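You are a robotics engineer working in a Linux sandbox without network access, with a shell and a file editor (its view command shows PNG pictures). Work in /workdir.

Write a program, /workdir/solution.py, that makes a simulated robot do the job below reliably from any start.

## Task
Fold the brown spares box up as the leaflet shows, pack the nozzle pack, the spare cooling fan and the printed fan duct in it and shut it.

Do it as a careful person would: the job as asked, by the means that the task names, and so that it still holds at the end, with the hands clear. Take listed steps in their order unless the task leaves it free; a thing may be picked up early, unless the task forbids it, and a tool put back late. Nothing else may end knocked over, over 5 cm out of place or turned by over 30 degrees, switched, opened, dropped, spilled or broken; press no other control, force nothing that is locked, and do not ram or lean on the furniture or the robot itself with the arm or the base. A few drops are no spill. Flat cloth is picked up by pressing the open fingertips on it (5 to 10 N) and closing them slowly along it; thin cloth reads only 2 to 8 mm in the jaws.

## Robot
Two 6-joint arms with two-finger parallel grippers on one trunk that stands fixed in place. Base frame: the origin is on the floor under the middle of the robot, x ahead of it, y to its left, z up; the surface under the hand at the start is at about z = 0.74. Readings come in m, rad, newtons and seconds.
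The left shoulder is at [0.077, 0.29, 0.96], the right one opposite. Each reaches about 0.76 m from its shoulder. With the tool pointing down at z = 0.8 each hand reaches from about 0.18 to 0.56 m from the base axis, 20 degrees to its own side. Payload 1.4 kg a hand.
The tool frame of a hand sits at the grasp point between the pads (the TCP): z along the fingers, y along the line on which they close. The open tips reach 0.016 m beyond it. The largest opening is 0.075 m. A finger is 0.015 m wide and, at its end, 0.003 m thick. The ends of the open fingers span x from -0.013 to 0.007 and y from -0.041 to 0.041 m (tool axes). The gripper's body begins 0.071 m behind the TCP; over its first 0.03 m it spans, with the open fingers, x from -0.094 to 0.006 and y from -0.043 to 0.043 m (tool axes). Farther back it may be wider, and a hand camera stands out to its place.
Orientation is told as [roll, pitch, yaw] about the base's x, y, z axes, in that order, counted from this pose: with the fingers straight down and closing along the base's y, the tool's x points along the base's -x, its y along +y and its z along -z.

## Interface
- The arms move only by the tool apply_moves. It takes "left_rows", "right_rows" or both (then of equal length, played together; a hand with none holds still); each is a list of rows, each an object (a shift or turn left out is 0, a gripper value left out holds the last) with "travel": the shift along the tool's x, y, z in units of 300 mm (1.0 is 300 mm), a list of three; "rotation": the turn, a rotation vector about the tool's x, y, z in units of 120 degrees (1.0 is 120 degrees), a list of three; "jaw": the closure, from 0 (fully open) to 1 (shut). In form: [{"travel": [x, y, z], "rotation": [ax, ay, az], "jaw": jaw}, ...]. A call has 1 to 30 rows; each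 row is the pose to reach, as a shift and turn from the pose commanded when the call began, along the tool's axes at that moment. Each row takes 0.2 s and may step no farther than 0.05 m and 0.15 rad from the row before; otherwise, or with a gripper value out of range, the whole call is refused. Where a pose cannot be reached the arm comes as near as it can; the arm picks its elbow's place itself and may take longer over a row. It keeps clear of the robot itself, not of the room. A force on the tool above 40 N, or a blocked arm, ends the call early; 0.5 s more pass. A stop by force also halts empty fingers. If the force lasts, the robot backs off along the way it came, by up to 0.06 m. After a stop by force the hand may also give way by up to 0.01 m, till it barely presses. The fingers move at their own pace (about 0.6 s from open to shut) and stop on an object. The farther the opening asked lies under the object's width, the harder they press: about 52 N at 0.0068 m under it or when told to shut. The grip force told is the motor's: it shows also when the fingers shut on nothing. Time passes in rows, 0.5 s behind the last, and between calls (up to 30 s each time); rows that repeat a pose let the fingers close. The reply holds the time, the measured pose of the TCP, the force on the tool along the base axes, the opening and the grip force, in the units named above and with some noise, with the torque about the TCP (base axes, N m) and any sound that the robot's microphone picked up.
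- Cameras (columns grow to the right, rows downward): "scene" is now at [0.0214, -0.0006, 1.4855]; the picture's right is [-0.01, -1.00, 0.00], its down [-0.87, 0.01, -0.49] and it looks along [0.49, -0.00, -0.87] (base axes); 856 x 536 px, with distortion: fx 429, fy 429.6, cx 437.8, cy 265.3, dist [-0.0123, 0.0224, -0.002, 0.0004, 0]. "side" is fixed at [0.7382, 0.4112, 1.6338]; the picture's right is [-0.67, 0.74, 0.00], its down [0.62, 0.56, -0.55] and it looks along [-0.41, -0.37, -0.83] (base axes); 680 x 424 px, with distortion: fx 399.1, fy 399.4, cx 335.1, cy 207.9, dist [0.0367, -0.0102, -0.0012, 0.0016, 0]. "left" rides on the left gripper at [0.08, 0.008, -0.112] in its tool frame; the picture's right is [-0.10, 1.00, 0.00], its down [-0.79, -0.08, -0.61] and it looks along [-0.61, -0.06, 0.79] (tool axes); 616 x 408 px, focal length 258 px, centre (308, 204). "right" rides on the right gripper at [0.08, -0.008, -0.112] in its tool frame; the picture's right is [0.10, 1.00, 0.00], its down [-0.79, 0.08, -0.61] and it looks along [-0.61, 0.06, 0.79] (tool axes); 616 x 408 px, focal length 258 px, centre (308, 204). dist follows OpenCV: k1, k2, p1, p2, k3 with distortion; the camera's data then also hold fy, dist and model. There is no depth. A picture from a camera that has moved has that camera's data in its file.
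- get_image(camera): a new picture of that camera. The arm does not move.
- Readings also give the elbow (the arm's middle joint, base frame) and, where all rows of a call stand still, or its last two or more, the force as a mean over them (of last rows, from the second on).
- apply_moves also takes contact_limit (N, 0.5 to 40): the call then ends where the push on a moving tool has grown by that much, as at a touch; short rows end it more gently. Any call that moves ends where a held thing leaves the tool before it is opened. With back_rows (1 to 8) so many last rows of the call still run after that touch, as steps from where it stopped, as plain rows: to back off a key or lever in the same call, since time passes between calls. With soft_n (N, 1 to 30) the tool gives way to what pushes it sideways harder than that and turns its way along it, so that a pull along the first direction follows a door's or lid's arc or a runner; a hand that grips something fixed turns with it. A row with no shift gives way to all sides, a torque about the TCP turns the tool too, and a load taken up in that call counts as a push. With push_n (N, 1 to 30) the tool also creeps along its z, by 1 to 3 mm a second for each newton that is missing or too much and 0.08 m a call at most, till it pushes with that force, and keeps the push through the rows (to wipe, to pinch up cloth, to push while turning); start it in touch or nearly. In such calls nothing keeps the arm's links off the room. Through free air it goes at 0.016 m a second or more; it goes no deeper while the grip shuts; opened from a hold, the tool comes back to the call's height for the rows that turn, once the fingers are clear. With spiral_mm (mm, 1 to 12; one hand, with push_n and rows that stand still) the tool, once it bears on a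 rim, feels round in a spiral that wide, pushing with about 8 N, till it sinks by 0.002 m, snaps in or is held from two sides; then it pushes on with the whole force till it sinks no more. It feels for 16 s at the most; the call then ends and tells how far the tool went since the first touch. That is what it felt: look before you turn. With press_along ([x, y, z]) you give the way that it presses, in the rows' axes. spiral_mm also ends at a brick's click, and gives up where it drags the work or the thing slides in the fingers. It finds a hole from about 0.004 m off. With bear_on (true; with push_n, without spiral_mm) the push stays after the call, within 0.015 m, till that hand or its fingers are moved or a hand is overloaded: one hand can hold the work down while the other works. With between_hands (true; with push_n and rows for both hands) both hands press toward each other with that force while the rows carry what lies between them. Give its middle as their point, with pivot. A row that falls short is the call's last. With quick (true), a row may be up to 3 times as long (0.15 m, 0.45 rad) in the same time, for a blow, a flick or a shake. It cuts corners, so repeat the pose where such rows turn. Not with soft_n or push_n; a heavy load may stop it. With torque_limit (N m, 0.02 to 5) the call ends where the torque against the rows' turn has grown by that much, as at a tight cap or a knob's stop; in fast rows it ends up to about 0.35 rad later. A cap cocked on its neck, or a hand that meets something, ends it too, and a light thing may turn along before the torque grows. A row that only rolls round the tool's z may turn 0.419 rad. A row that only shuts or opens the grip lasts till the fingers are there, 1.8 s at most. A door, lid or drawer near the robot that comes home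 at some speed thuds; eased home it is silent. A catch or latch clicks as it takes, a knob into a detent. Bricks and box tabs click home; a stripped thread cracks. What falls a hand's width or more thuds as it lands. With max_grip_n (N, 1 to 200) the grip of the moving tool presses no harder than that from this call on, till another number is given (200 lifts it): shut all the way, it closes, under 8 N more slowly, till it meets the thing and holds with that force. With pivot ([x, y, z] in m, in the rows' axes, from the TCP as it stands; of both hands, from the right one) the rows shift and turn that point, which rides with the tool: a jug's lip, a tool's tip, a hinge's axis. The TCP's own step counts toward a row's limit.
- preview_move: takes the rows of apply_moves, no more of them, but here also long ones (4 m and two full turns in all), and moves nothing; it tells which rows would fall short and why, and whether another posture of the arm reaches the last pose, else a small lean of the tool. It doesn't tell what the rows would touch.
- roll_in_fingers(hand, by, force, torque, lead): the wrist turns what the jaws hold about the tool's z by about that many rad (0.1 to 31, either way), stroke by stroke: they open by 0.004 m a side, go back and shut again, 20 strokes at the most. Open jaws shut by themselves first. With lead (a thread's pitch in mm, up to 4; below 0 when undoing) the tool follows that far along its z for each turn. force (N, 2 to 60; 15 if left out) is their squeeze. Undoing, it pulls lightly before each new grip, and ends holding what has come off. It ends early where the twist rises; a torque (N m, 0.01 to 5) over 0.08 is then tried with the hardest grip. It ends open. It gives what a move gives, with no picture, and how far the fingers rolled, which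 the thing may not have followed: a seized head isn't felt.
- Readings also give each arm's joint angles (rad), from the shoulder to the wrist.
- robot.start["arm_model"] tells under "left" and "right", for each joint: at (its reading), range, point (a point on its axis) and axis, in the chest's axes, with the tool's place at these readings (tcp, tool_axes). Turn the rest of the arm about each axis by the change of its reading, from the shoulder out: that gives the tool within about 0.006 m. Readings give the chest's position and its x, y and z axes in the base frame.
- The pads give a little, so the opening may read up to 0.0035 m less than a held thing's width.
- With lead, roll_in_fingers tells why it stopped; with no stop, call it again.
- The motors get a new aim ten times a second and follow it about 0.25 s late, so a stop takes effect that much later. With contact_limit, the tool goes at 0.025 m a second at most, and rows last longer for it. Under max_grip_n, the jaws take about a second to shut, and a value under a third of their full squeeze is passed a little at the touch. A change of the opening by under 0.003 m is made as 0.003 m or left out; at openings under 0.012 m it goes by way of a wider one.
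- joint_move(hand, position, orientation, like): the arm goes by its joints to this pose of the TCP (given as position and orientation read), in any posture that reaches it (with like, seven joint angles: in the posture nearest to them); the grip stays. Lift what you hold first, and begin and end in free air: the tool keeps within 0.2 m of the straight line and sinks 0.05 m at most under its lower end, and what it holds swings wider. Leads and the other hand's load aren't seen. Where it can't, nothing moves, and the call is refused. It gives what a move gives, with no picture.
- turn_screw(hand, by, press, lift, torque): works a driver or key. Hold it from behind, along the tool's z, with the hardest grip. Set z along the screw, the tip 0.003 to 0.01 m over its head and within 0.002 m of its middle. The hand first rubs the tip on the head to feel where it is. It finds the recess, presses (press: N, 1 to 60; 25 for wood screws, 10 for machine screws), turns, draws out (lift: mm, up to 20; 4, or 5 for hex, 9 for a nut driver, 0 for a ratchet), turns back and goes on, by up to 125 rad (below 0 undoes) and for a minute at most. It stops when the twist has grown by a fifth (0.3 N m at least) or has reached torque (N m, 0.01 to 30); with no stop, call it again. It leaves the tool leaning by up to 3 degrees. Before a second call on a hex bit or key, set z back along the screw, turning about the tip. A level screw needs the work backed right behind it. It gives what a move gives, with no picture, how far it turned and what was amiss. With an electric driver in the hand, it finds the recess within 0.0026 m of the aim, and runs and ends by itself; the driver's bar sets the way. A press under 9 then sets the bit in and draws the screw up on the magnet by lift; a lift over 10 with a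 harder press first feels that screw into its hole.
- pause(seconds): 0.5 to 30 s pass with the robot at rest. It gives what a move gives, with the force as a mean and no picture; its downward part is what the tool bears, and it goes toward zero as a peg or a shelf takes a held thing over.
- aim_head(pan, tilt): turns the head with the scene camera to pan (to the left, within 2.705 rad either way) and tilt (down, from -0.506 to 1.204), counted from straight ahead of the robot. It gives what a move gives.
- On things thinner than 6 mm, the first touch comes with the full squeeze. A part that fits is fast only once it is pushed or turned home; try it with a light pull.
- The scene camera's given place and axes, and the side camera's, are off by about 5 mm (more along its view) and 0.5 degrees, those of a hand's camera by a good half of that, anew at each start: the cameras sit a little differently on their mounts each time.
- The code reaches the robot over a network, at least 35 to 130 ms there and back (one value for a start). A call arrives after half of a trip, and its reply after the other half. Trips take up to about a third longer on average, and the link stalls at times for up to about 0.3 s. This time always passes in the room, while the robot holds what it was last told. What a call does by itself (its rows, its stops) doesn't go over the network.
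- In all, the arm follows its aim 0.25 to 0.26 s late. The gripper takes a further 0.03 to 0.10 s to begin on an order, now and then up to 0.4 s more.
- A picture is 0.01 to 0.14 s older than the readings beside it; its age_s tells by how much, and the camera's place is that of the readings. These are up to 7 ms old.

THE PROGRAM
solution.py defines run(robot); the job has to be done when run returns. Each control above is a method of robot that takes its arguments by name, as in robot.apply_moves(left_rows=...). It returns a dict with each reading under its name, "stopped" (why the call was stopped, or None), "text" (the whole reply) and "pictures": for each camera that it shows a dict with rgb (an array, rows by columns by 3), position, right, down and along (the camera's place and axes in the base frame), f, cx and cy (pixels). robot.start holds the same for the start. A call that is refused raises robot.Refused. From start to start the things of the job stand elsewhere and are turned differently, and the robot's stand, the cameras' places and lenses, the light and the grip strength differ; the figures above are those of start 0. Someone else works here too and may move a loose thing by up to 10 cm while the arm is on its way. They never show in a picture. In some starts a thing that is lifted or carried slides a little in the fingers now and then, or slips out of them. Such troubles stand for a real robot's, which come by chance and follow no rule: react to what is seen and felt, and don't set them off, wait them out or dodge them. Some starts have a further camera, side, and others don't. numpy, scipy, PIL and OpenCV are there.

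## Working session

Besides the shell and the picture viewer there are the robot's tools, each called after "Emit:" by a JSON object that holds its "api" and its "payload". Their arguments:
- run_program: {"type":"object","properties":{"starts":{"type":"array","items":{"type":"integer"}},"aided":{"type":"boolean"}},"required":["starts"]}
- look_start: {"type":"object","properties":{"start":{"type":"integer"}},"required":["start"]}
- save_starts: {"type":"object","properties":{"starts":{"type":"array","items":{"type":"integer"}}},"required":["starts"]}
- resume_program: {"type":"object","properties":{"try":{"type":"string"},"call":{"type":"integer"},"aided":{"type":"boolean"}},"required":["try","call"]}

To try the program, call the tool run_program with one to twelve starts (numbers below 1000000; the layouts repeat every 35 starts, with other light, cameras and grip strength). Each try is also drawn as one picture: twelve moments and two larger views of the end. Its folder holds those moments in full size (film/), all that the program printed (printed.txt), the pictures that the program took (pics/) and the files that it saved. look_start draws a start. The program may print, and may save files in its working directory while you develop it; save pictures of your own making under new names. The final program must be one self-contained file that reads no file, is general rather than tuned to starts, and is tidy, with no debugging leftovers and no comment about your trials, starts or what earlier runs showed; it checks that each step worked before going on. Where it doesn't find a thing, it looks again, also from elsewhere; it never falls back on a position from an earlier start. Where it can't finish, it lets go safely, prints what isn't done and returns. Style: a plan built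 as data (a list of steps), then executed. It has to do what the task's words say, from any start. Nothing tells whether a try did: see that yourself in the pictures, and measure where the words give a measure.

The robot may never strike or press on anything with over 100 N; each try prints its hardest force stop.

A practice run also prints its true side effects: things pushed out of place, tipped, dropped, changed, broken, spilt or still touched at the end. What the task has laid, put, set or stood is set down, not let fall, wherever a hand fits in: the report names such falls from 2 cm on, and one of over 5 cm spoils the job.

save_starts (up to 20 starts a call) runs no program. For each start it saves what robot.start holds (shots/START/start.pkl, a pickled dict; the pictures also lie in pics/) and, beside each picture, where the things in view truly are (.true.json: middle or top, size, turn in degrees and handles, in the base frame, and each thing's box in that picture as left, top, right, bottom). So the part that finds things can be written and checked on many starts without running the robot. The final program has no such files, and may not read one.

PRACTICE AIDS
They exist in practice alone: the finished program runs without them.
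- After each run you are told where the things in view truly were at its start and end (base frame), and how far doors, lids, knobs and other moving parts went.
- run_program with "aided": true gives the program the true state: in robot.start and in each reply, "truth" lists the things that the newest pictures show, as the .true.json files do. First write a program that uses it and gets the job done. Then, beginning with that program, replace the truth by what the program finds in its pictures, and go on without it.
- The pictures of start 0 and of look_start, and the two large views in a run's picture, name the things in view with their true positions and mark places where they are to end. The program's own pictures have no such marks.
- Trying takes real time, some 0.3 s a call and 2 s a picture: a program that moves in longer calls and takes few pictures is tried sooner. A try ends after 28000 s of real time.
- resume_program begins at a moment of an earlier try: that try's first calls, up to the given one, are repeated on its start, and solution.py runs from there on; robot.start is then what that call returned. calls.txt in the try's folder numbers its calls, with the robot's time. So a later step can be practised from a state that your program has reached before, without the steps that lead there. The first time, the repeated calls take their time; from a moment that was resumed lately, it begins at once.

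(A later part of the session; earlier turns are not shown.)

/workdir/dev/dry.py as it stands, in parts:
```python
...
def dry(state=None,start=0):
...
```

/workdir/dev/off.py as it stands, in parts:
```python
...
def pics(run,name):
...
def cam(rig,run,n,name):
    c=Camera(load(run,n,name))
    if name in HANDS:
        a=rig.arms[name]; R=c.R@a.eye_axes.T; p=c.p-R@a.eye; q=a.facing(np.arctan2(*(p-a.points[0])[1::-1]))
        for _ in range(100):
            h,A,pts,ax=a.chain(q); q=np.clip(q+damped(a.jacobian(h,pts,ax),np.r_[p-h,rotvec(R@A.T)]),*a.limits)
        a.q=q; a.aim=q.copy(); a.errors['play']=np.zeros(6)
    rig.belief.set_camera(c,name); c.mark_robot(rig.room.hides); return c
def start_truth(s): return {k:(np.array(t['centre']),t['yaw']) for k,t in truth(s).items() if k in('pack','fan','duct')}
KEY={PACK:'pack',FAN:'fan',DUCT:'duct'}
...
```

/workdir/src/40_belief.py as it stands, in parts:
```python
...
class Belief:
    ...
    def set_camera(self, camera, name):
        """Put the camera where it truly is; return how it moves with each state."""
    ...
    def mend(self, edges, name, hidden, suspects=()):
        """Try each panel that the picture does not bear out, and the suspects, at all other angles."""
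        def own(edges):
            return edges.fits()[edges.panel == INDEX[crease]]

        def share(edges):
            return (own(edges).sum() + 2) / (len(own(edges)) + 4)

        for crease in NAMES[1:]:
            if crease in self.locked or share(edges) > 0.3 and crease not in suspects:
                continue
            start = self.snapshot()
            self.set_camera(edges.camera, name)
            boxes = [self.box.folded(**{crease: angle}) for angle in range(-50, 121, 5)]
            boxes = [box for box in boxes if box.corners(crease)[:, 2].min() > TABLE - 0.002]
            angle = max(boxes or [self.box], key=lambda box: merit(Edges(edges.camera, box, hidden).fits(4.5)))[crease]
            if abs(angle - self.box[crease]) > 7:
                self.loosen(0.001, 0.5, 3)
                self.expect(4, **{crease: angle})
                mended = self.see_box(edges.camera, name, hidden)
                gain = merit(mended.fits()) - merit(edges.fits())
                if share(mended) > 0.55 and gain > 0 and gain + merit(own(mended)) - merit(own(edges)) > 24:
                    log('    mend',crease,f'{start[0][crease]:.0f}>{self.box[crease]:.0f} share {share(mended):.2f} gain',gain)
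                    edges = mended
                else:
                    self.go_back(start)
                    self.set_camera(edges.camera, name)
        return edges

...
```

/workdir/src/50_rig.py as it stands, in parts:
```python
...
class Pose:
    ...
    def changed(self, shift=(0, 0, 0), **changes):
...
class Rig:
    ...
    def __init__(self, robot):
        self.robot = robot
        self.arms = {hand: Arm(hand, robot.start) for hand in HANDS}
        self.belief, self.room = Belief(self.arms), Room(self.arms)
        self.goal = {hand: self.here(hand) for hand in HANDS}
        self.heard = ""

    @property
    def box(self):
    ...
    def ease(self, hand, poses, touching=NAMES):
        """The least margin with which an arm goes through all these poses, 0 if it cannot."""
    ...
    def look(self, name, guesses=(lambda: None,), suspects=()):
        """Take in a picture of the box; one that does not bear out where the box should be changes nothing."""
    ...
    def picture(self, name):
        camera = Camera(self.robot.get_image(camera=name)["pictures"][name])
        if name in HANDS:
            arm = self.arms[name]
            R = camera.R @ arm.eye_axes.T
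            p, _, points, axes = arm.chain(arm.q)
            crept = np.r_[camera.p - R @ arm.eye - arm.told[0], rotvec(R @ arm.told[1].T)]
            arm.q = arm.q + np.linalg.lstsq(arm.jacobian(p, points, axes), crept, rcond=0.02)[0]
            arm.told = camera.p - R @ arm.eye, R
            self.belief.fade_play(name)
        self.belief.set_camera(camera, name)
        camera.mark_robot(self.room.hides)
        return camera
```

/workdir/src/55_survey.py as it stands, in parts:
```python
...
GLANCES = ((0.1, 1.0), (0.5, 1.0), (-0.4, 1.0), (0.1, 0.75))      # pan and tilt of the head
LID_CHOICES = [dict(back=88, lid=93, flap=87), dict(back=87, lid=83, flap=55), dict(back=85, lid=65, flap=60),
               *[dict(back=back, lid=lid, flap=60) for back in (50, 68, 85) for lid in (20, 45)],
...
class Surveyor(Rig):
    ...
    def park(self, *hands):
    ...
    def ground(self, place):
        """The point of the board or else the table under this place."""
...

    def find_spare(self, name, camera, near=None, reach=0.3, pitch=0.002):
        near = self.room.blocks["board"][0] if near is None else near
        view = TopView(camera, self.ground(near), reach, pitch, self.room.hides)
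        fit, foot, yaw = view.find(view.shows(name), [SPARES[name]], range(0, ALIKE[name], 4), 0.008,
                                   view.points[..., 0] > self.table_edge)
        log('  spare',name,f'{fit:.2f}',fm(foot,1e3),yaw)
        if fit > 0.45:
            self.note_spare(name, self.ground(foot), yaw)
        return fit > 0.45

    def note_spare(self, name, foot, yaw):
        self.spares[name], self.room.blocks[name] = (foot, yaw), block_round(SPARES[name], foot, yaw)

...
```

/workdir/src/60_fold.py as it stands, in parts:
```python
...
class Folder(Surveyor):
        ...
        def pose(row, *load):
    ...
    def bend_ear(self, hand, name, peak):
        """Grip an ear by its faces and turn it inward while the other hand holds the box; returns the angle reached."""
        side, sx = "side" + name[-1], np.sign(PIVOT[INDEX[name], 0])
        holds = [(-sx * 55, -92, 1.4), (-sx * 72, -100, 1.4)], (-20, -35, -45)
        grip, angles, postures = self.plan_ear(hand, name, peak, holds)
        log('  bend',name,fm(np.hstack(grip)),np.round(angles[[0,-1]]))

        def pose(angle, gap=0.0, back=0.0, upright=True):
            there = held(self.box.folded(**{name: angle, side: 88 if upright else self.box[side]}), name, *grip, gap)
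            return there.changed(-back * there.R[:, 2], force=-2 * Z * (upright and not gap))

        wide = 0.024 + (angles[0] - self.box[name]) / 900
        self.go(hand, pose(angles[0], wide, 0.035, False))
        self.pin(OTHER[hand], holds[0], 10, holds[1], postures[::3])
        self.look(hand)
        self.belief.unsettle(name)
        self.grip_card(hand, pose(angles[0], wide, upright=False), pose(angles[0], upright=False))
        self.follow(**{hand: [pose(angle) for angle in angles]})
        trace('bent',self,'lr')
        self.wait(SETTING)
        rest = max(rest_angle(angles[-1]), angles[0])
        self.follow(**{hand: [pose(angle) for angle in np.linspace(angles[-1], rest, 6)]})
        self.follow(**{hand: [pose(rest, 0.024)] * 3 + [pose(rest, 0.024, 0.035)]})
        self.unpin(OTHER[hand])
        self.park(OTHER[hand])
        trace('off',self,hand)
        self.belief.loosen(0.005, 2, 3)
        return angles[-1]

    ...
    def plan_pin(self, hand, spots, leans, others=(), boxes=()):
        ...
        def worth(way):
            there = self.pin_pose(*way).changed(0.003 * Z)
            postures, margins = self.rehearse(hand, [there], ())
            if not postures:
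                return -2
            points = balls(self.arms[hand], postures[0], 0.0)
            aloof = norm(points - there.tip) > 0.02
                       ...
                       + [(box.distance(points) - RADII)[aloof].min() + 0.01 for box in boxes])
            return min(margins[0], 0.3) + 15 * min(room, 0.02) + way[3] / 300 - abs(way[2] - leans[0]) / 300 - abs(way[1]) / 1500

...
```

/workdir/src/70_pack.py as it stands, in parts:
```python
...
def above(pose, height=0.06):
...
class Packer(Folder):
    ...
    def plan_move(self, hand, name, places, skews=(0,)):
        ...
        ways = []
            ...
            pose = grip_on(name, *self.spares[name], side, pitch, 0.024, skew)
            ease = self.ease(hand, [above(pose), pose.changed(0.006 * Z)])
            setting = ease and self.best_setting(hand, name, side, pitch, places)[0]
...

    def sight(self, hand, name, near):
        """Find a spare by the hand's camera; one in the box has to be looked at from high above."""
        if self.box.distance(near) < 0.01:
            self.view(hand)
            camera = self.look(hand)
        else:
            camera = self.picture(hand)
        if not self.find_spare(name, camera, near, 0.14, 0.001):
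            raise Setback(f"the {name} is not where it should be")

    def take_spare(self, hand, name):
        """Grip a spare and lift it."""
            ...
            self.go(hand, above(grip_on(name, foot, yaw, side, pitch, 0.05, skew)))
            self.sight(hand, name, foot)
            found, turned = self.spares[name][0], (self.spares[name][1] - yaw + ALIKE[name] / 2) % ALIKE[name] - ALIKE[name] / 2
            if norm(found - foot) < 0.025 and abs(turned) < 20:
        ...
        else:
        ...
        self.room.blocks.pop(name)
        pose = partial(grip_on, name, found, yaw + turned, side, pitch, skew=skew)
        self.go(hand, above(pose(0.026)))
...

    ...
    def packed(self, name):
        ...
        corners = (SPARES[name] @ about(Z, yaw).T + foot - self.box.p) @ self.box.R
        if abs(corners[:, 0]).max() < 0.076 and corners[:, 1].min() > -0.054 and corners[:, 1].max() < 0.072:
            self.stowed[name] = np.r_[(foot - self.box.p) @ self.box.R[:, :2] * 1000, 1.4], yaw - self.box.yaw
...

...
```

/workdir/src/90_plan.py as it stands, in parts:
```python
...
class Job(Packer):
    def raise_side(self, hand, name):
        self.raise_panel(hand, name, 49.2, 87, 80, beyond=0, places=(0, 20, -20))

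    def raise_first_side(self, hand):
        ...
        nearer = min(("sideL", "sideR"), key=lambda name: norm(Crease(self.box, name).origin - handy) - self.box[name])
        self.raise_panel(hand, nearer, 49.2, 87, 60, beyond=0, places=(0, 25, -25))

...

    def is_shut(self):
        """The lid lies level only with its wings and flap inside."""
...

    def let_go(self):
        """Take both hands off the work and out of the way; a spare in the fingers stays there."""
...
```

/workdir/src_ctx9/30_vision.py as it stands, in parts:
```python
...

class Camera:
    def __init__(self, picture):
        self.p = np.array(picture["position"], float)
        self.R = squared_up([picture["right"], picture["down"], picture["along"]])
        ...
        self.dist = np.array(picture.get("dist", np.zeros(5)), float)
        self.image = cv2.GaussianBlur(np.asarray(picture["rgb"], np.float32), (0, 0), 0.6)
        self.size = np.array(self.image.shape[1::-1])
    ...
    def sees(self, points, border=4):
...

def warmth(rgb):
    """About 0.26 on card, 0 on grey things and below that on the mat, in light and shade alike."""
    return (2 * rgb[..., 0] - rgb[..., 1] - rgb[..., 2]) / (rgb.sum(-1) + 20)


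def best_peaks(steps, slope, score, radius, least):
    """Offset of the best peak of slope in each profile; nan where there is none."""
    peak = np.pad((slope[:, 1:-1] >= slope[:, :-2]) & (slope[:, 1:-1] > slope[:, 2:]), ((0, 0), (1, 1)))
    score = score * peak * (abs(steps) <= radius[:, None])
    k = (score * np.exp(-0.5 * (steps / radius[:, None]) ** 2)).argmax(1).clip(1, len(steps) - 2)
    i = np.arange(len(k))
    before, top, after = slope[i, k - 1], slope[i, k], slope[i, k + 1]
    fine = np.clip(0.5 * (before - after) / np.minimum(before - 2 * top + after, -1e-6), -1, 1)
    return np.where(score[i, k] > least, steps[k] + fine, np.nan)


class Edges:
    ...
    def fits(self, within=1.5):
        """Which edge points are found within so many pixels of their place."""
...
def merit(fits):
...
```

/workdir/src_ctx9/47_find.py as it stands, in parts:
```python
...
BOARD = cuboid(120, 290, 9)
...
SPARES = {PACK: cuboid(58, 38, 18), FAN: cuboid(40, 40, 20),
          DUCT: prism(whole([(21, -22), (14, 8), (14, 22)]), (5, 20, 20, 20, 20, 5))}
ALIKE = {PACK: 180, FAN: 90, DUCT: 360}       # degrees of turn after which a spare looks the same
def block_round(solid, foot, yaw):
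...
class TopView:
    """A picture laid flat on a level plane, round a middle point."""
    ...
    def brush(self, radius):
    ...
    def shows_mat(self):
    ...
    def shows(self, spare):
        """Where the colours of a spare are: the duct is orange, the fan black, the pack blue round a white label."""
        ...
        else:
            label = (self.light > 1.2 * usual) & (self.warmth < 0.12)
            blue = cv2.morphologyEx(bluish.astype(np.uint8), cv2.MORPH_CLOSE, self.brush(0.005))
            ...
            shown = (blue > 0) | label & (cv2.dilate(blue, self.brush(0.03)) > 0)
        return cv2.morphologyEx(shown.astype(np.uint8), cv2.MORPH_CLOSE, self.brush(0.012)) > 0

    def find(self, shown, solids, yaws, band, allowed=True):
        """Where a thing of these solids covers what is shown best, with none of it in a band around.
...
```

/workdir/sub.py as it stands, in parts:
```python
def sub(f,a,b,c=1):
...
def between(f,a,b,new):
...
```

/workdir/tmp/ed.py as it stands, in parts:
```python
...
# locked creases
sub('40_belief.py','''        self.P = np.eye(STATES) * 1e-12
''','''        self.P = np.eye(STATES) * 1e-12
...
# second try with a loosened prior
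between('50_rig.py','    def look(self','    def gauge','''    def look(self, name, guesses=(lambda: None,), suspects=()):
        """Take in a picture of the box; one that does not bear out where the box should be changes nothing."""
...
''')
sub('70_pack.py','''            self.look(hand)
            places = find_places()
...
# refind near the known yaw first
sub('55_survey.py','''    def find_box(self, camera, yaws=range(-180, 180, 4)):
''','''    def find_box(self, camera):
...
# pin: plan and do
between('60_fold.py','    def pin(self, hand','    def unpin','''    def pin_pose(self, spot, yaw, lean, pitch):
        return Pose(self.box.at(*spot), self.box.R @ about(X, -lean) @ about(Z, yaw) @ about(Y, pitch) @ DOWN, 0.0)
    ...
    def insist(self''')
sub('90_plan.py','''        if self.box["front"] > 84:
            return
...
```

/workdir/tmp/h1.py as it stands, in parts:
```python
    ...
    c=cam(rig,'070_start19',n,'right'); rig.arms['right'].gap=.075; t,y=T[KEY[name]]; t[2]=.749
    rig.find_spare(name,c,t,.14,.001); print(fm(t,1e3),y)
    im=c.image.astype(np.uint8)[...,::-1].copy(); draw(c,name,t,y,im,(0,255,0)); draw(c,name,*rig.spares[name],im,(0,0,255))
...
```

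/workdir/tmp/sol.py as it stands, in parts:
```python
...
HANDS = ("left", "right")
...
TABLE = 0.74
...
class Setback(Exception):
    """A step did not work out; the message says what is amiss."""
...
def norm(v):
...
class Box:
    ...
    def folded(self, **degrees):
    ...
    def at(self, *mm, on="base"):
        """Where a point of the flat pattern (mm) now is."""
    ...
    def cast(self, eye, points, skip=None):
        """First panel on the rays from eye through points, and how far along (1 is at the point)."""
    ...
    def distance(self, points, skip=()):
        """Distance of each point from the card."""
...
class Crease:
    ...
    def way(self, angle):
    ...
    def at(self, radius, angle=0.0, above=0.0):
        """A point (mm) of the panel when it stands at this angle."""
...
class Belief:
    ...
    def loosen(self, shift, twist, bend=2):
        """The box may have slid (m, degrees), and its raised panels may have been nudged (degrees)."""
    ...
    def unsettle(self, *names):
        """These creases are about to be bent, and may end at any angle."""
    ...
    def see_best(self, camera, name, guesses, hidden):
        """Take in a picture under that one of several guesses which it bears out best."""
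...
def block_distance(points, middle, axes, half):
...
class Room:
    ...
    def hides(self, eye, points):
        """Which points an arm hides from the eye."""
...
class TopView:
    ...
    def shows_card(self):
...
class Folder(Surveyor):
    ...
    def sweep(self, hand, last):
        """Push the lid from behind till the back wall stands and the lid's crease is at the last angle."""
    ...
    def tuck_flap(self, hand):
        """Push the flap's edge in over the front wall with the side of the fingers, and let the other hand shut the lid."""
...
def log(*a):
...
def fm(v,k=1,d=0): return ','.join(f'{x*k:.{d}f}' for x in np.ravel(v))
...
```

```bash
cd /workdir; cp -r src src_ctx10a; python3 - <<'E'
from sub import *
sub('30_vision.py',"""class Camera:
    def __init__(self, picture):
""","""def warmth(rgb):
    \"\"\"About 0.22 on card, 0 on grey things and below that on the mat, in light and shade alike.\"\"\"
    return (2 * rgb[..., 0] - rgb[..., 1] - rgb[..., 2]) / (rgb.sum(-1) + 20)


def white_balance(picture):
    \"\"\"Gains that take a camera's colour cast off the grey things in its picture.\"\"\"
    rgb = Camera(picture).image
    grey = rgb[(abs(warmth(rgb)) < 0.13) & (abs(warmth(np.roll(rgb, -1, -1))) < 0.07) & (rgb.sum(-1) > 200)]
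    return 1 / np.median(grey / grey.mean(1, keepdims=True), 0) if len(grey) > 2000 else 1.0


class Camera:
    def __init__(self, picture, gains=1.0):
""")
between('30_vision.py','def warmth(rgb):\n    """About 0.26','def best_peaks','')
sub('30_vision.py',"""cv2.GaussianBlur(np.asarray(picture["rgb"], np.float32), (0, 0), 0.6)""","""cv2.GaussianBlur(np.float32(picture["rgb"] * np.ones(3) * gains), (0, 0), 0.6)""")
sub('50_rig.py',"""        self.heard = ""

""","""        self.gains = {name: white_balance(picture) for name, picture in robot.start["pictures"].items()}
        self.heard = ""

""")
sub('50_rig.py',"""["pictures"][name])
        if name in HANDS:""","""["pictures"][name], self.gains[name])
        if name in HANDS:""")
sub('40_belief.py',"""                if share(mended) > 0.55 and gain > 0 and gain + merit(own(mended)) - merit(own(edges)) > 24:""",
"""                more = mended.fits().sum() - edges.fits().sum()
                if share(mended) > 0.55 and min(gain, more - 6) > 0 and gain + merit(own(mended)) - merit(own(edges)) > 24:""")
between('47_find.py',"""            label = (self.light > 1.2""","""        return cv2.morphologyEx(shown""","""            label = ((self.light > 1.2 * usual) & (self.warmth < 0.12)).astype(np.uint8)
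            _, patches, sizes, _ = cv2.connectedComponentsWithStats(label)
            label = (label > 0) & (sizes[patches, cv2.CC_STAT_AREA] * self.pitch ** 2 < 0.002)
            flank = (self.light < 0.3 * usual) & (self.warmth < 0.04) & ~self.shows_mat()
            blue = cv2.morphologyEx(bluish.astype(np.uint8), cv2.MORPH_CLOSE, self.brush(0.005))
            for outline in cv2.findContours(blue, cv2.RETR_EXTERNAL, cv2.CHAIN_APPROX_SIMPLE)[0]:
                cv2.fillConvexPoly(blue, cv2.convexHull(outline), 1)
            near, beside = (cv2.dilate(blue, self.brush(radius)) > 0 for radius in (0.03, 0.012))
            shown = (blue > 0) | self.seen & (label & near | flank & beside)
""")
between('55_survey.py',"    def find_spare(","    def note_spare","""    def hides_spares(self, eye, points):
        share = np.minimum(self.box.cast(eye, points)[1], 1)
        return self.room.hides(eye, points) | (eye[2] + share * (points[:, 2] - eye[2]) > TABLE + 0.03)

    def match_spare(self, name, camera, middle, reach, pitch, yaws):
        view = TopView(camera, middle, reach, pitch, self.hides_spares)
        return view.find(view.shows(name), [SPARES[name]], yaws, 0.008, view.points[..., 0] > self.table_edge)

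    def find_spare(self, name, camera, near=None, reach=0.3, pitch=0.002):
        near = self.room.blocks["board"][0] if near is None else near
        fit, foot, yaw = self.match_spare(name, camera, self.ground(near), reach, pitch, range(0, ALIKE[name], 4))
        log('  spare',name,f'{fit:.2f}',fm(foot,1e3),yaw)
        if fit > 0.45:
            self.note_spare(name, self.ground(foot), yaw)
        return fit > 0.45

    def range_spare(self, name, camera):
        \"\"\"Correct the place of a spare by its size in the picture; returns how much higher it seems than it is.\"\"\"
        (foot, yaw), matches = self.spares[name], []
        for rise in np.arange(-0.016, 0.021, 0.004):
            middle = foot + (camera.p - foot) * rise / (camera.p - foot)[2]
            fit, place, turned = self.match_spare(name, camera, middle, 0.1, 0.001, yaw + np.arange(-8, 9, 4))
            matches.append((fit - 100 * rise ** 2, rise, place, turned))
        log('  range',fm([m[0] for m in matches],100),fm(max(matches)[2],1e3),max(matches)[3])
        _, rise, place, turned = max(matches)
        self.note_spare(name, place - rise * Z, turned)
        return rise

""")
sub('70_pack.py',"ease = self.ease(hand, [above(pose), pose.changed(0.006 * Z)])","ease = self.ease(hand, [above(pose), pose.changed(0.006 * Z)], ())")
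between('70_pack.py',"    def sight(","    def take_spare","""    def sight(self, hand, name, near):
        \"\"\"Find a spare by the hand's camera, one in the box from high above; returns how much higher it seems.\"\"\"
        inside = self.box.distance(near) < 0.01
        if inside:
            self.view(hand)
        camera = self.look(hand) if inside else self.picture(hand)
        if not self.find_spare(name, camera, near, 0.14, 0.001):
            raise Setback(f"the {name} is not where it should be")
        return 0.0 if inside else self.range_spare(name, camera)

""")
sub('70_pack.py',"            self.sight(hand, name, foot)\n","            rise = self.sight(hand, name, foot)\n")
sub('70_pack.py',"pose = partial(grip_on, name, found, yaw","pose = partial(grip_on, name, found + 0.7 * rise * Z, yaw")
sub('70_pack.py',"corners[:, 1].min() > -0.054","corners[:, 1].min() > -0.057")
sub('60_fold.py',"(-sx * 72, -100, 1.4)], (-20, -35, -45)","(-sx * 72, -100, 1.4)], (-35, -45, -20)")
sub('60_fold.py',"15 * min(room, 0.02) + way[3]","20 * min(room, 0.02) + way[3]")
sub('90_plan.py',"49.2, 87, 80, beyond=0,","49.2, 89, 84, beyond=6,")
sub('90_plan.py',"49.2, 87, 60, beyond=0,","49.2, 89, 60, beyond=6,")
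E
./build.sh exp/e8.py
sed -i 's/c=Camera(load(run,n,name))/c=Camera(load(run,n,name),white_balance(load(run,0,name)))/' dev/off.py
sed -i 's/rig.find_spare(name,c,t,.14,.001);/rig.find_spare(name,c,t,.14,.001); rig.range_spare(name,c);/' tmp/h1.py; time python3 tmp/h1.py
cat > tmp/h3.py <<'E'
import sys; sys.path.insert(0,'dev')
from off import *
L=[]; sol.log=lambda *a:L.append(' '.join(map(str,a)))
for s in eval(sys.argv[1]):
    rig=dry(start=s); rig.table_edge=0.15; T=start_truth(s); c=Camera(rig.robot.start['pictures']['scene'],rig.gains['scene']); rig.belief.set_camera(c,'scene'); o=f'{s}'
    if 'duct' not in T: continue
    rig.room.blocks['board']=block_round(BOARD,np.r_[T['duct'][0][:2],TABLE],T['duct'][1])
    for name in SPARES:
        if KEY[name] not in T: continue
        t,y=T[KEY[name]]; t[2]=.749
        if not c.sees(t[None])[0] or rig.room.hides(c.p,t+np.array([[0,0,0],[.03,.03,0],[-.03,.03,0],[.03,-.03,0],[-.03,-.03,0]])).any(): o+=' --'; continue
        f,p,yy=rig.match_spare(name,c,rig.room.blocks['board'][0]*[1,1,0]+.749*Z,.3,.002,range(0,ALIKE[name],4)); A=ALIKE[name]
        o+=f' {name[-4:]} {f:.2f} {norm(p-t)*1e3:.0f}mm {(yy-y+A/2)%A-A/2:.0f}'
    print(o,flush=True)
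E
(python3 tmp/h3.py "range(0,35,2)" > tmp/o1.txt &) ; python3 tmp/h3.py "range(1,35,2)" > tmp/o2.txt; sleep 8; cat tmp/o1.txt tmp/o2.txt | sort -n
```

```text
  spare cooling fan 0.73 475,-276,749 16
  range 52,55,60,66,75,83,85,82,75,68 450,-281,757 16
442,-275,749 -73.0
  spare nozzle pack 0.90 609,-228,749 108
  range 80,89,95,94,89,84,78,73,67,61 616,-224,741 108
605,-226,749 -73.0
  spare fan duct 0.92 528,-256,749 288
  range 65,74,83,89,94,93,90,85,81,74 528,-255,749 288
523,-250,749 -73.0
0 pack 0.60 8mm -51  fan 0.80 6mm 3 duct 0.89 2mm -7
1 pack 0.66 7mm -15  fan 0.82 7mm -7 duct 0.89 10mm 1
2 pack 0.68 1mm 8  fan 0.86 3mm 0 duct 0.88 3mm 4
3 pack 0.66 8mm -17  fan 0.77 8mm -13 duct 0.86 6mm -1
4 pack 0.66 6mm 15  fan 0.81 1mm 13 duct 0.88 2mm 7
5 pack 0.73 5mm 2  fan 0.86 3mm -12 duct 0.91 4mm 2
6 --  fan 0.81 12mm 3 --
7 pack 0.75 9mm -14  fan 0.82 5mm -10 duct 0.87 8mm -2
8 pack 0.68 8mm 18  fan 0.83 9mm 4 duct 0.91 8mm 2
9 -- -- --
10 pack 0.78 6mm -5 -- duct 0.78 3mm 3
11 pack 0.68 2mm -13  fan 0.74 4mm -19 duct 0.88 3mm -5
12 pack 0.64 4mm 20  fan 0.84 1mm 8 duct 0.87 4mm 4
13 pack 0.66 16mm -5  fan 0.70 16mm -3 duct 0.86 17mm -173
14 pack 0.61 5mm -18  fan 0.76 9mm -10 duct 0.81 6mm -6
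15 -- -- --
16 pack 0.79 8mm -1  fan 0.86 4mm 1 duct 0.90 2mm 7
17 pack 0.75 1mm 7 -- --
18 -- -- --
19 --  fan 0.74 5mm -9 --
20 pack 0.65 2mm 11  fan 0.83 5mm 7 duct 0.89 4mm 3
21 pack 0.68 6mm -1 -- --
22 --  fan 0.78 9mm 3 --
23 pack 0.73 11mm 9  fan 0.85 16mm -1 duct 0.91 14mm 1
24 pack 0.72 2mm -14  fan 0.87 4mm -6 duct 0.87 4mm 6
25 pack 0.69 2mm -15  fan 0.80 3mm -7 duct 0.83 2mm -7
26 -- -- --
27 pack 0.70 17mm 1  fan 0.77 14mm 5 duct 0.68 22mm 173
28 pack 0.67 2mm -18  fan 0.81 1mm -10 duct 0.89 2mm -2
29 pack 0.73 21mm -13  fan 0.83 13mm -9 duct 0.88 18mm -1
30 pack 0.76 5mm 2 -- --
31 pack 0.66 8mm -21  fan 0.79 13mm -15 duct 0.90 13mm -1
32 --  fan 0.80 3mm -11 --
33 pack 0.75 5mm 4  fan 0.85 7mm 6 duct 0.91 4mm 4
34 pack 0.72 6mm -10  fan 0.79 6mm -10 duct 0.87 4mm -2
real	0m4.254s
user	0m7.635s
sys	0m0.296s
```

```bash
cd /workdir; python3 - <<'E'
from sub import *
sub('55_survey.py',"LID_CHOICES = [dict(back=88, lid=93, flap=87), dict(back=87, lid=83, flap=55),","SHUT = dict(back=88, lid=93, flap=86, wingL=99, wingR=99)\nLID_CHOICES = [dict(back=88, lid=93, flap=86), dict(back=87, lid=83, flap=55),")
between('90_plan.py',"    def is_shut(","    def let_go(","""    def card_outside(self, camera):
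        \"\"\"The area (m2) over which card shows beyond the outline of the shut box.\"\"\"
        view = TopView(camera, self.box.at(0, 0, 50), (0.125, 0.11), 0.001, self.room.hides)
        covered = self.box.folded(**SHUT).cast(camera.p, view.points.reshape(-1, 3))[0] >= 0
        covered = cv2.dilate(covered.reshape(view.seen.shape).astype(np.uint8), view.brush(0.004)) > 0
        beneath = camera.p + (view.points - camera.p) * (camera.p[2] - TABLE) / (camera.p - view.middle)[2]
        wood = block_distance(beneath, *self.room.blocks["board"]) < 0.025
        return (view.seen & view.shows_card() & ~covered & ~wood).sum() * view.pitch ** 2

    def shut_lid(self):
        if self.box["back"] + self.box["lid"] < 165:
            self.sweep("left", 66)
            self.tuck_flap("right")
        self.park("left")
        self.view("right")
        self.belief.loosen(0.008, 3)
        outside = self.card_outside(self.look("right", [partial(self.belief.expect, 2, **SHUT)]))
        log('  outside',round(outside*1e6),fm([self.box['back'],self.box['lid']]))
        if outside > 0.0003:
            self.belief.unsettle("back", "lid")
            raise Setback("the lid is not shut with its wings and flap inside")
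        self.park()

""")
E
./build.sh exp/e8.py; cat > tmp/h4.py <<'E'
import sys; sys.path.insert(0,'dev')
from off import *
for run,mk,s,n,name in eval(sys.argv[1]):
    rig=dry(f'{run}:{mk}',s); n=pics(run,name)[n]; c=cam(rig,run,n,name); rig.belief.loosen(.008,3)
    e=rig.belief.see_best(c,name,[partial(rig.belief.expect,2,**SHUT)],rig.room.hides); f=e.fits()
    print(run,n,f.sum(),len(f),fm([rig.box['back'],rig.box['lid']]),round(rig.card_outside(c)*1e6))
E
python3 tmp/h4.py "[('070_start34',27,34,-1,'left'),('070_start34',27,34,-2,'left'),('070_start12',27,12,-1,'left'),('070_start12',27,12,-8,'left'),('070_start12',27,12,-7,'left')]"
```

```text
070_start34 555 317 401 82,95 0
070_start34 550 314 409 86,91 0
070_start12 694 288 428 85,91 0
070_start12 539 287 433 85,90 0
070_start12 546 324 435 85,90 0
```

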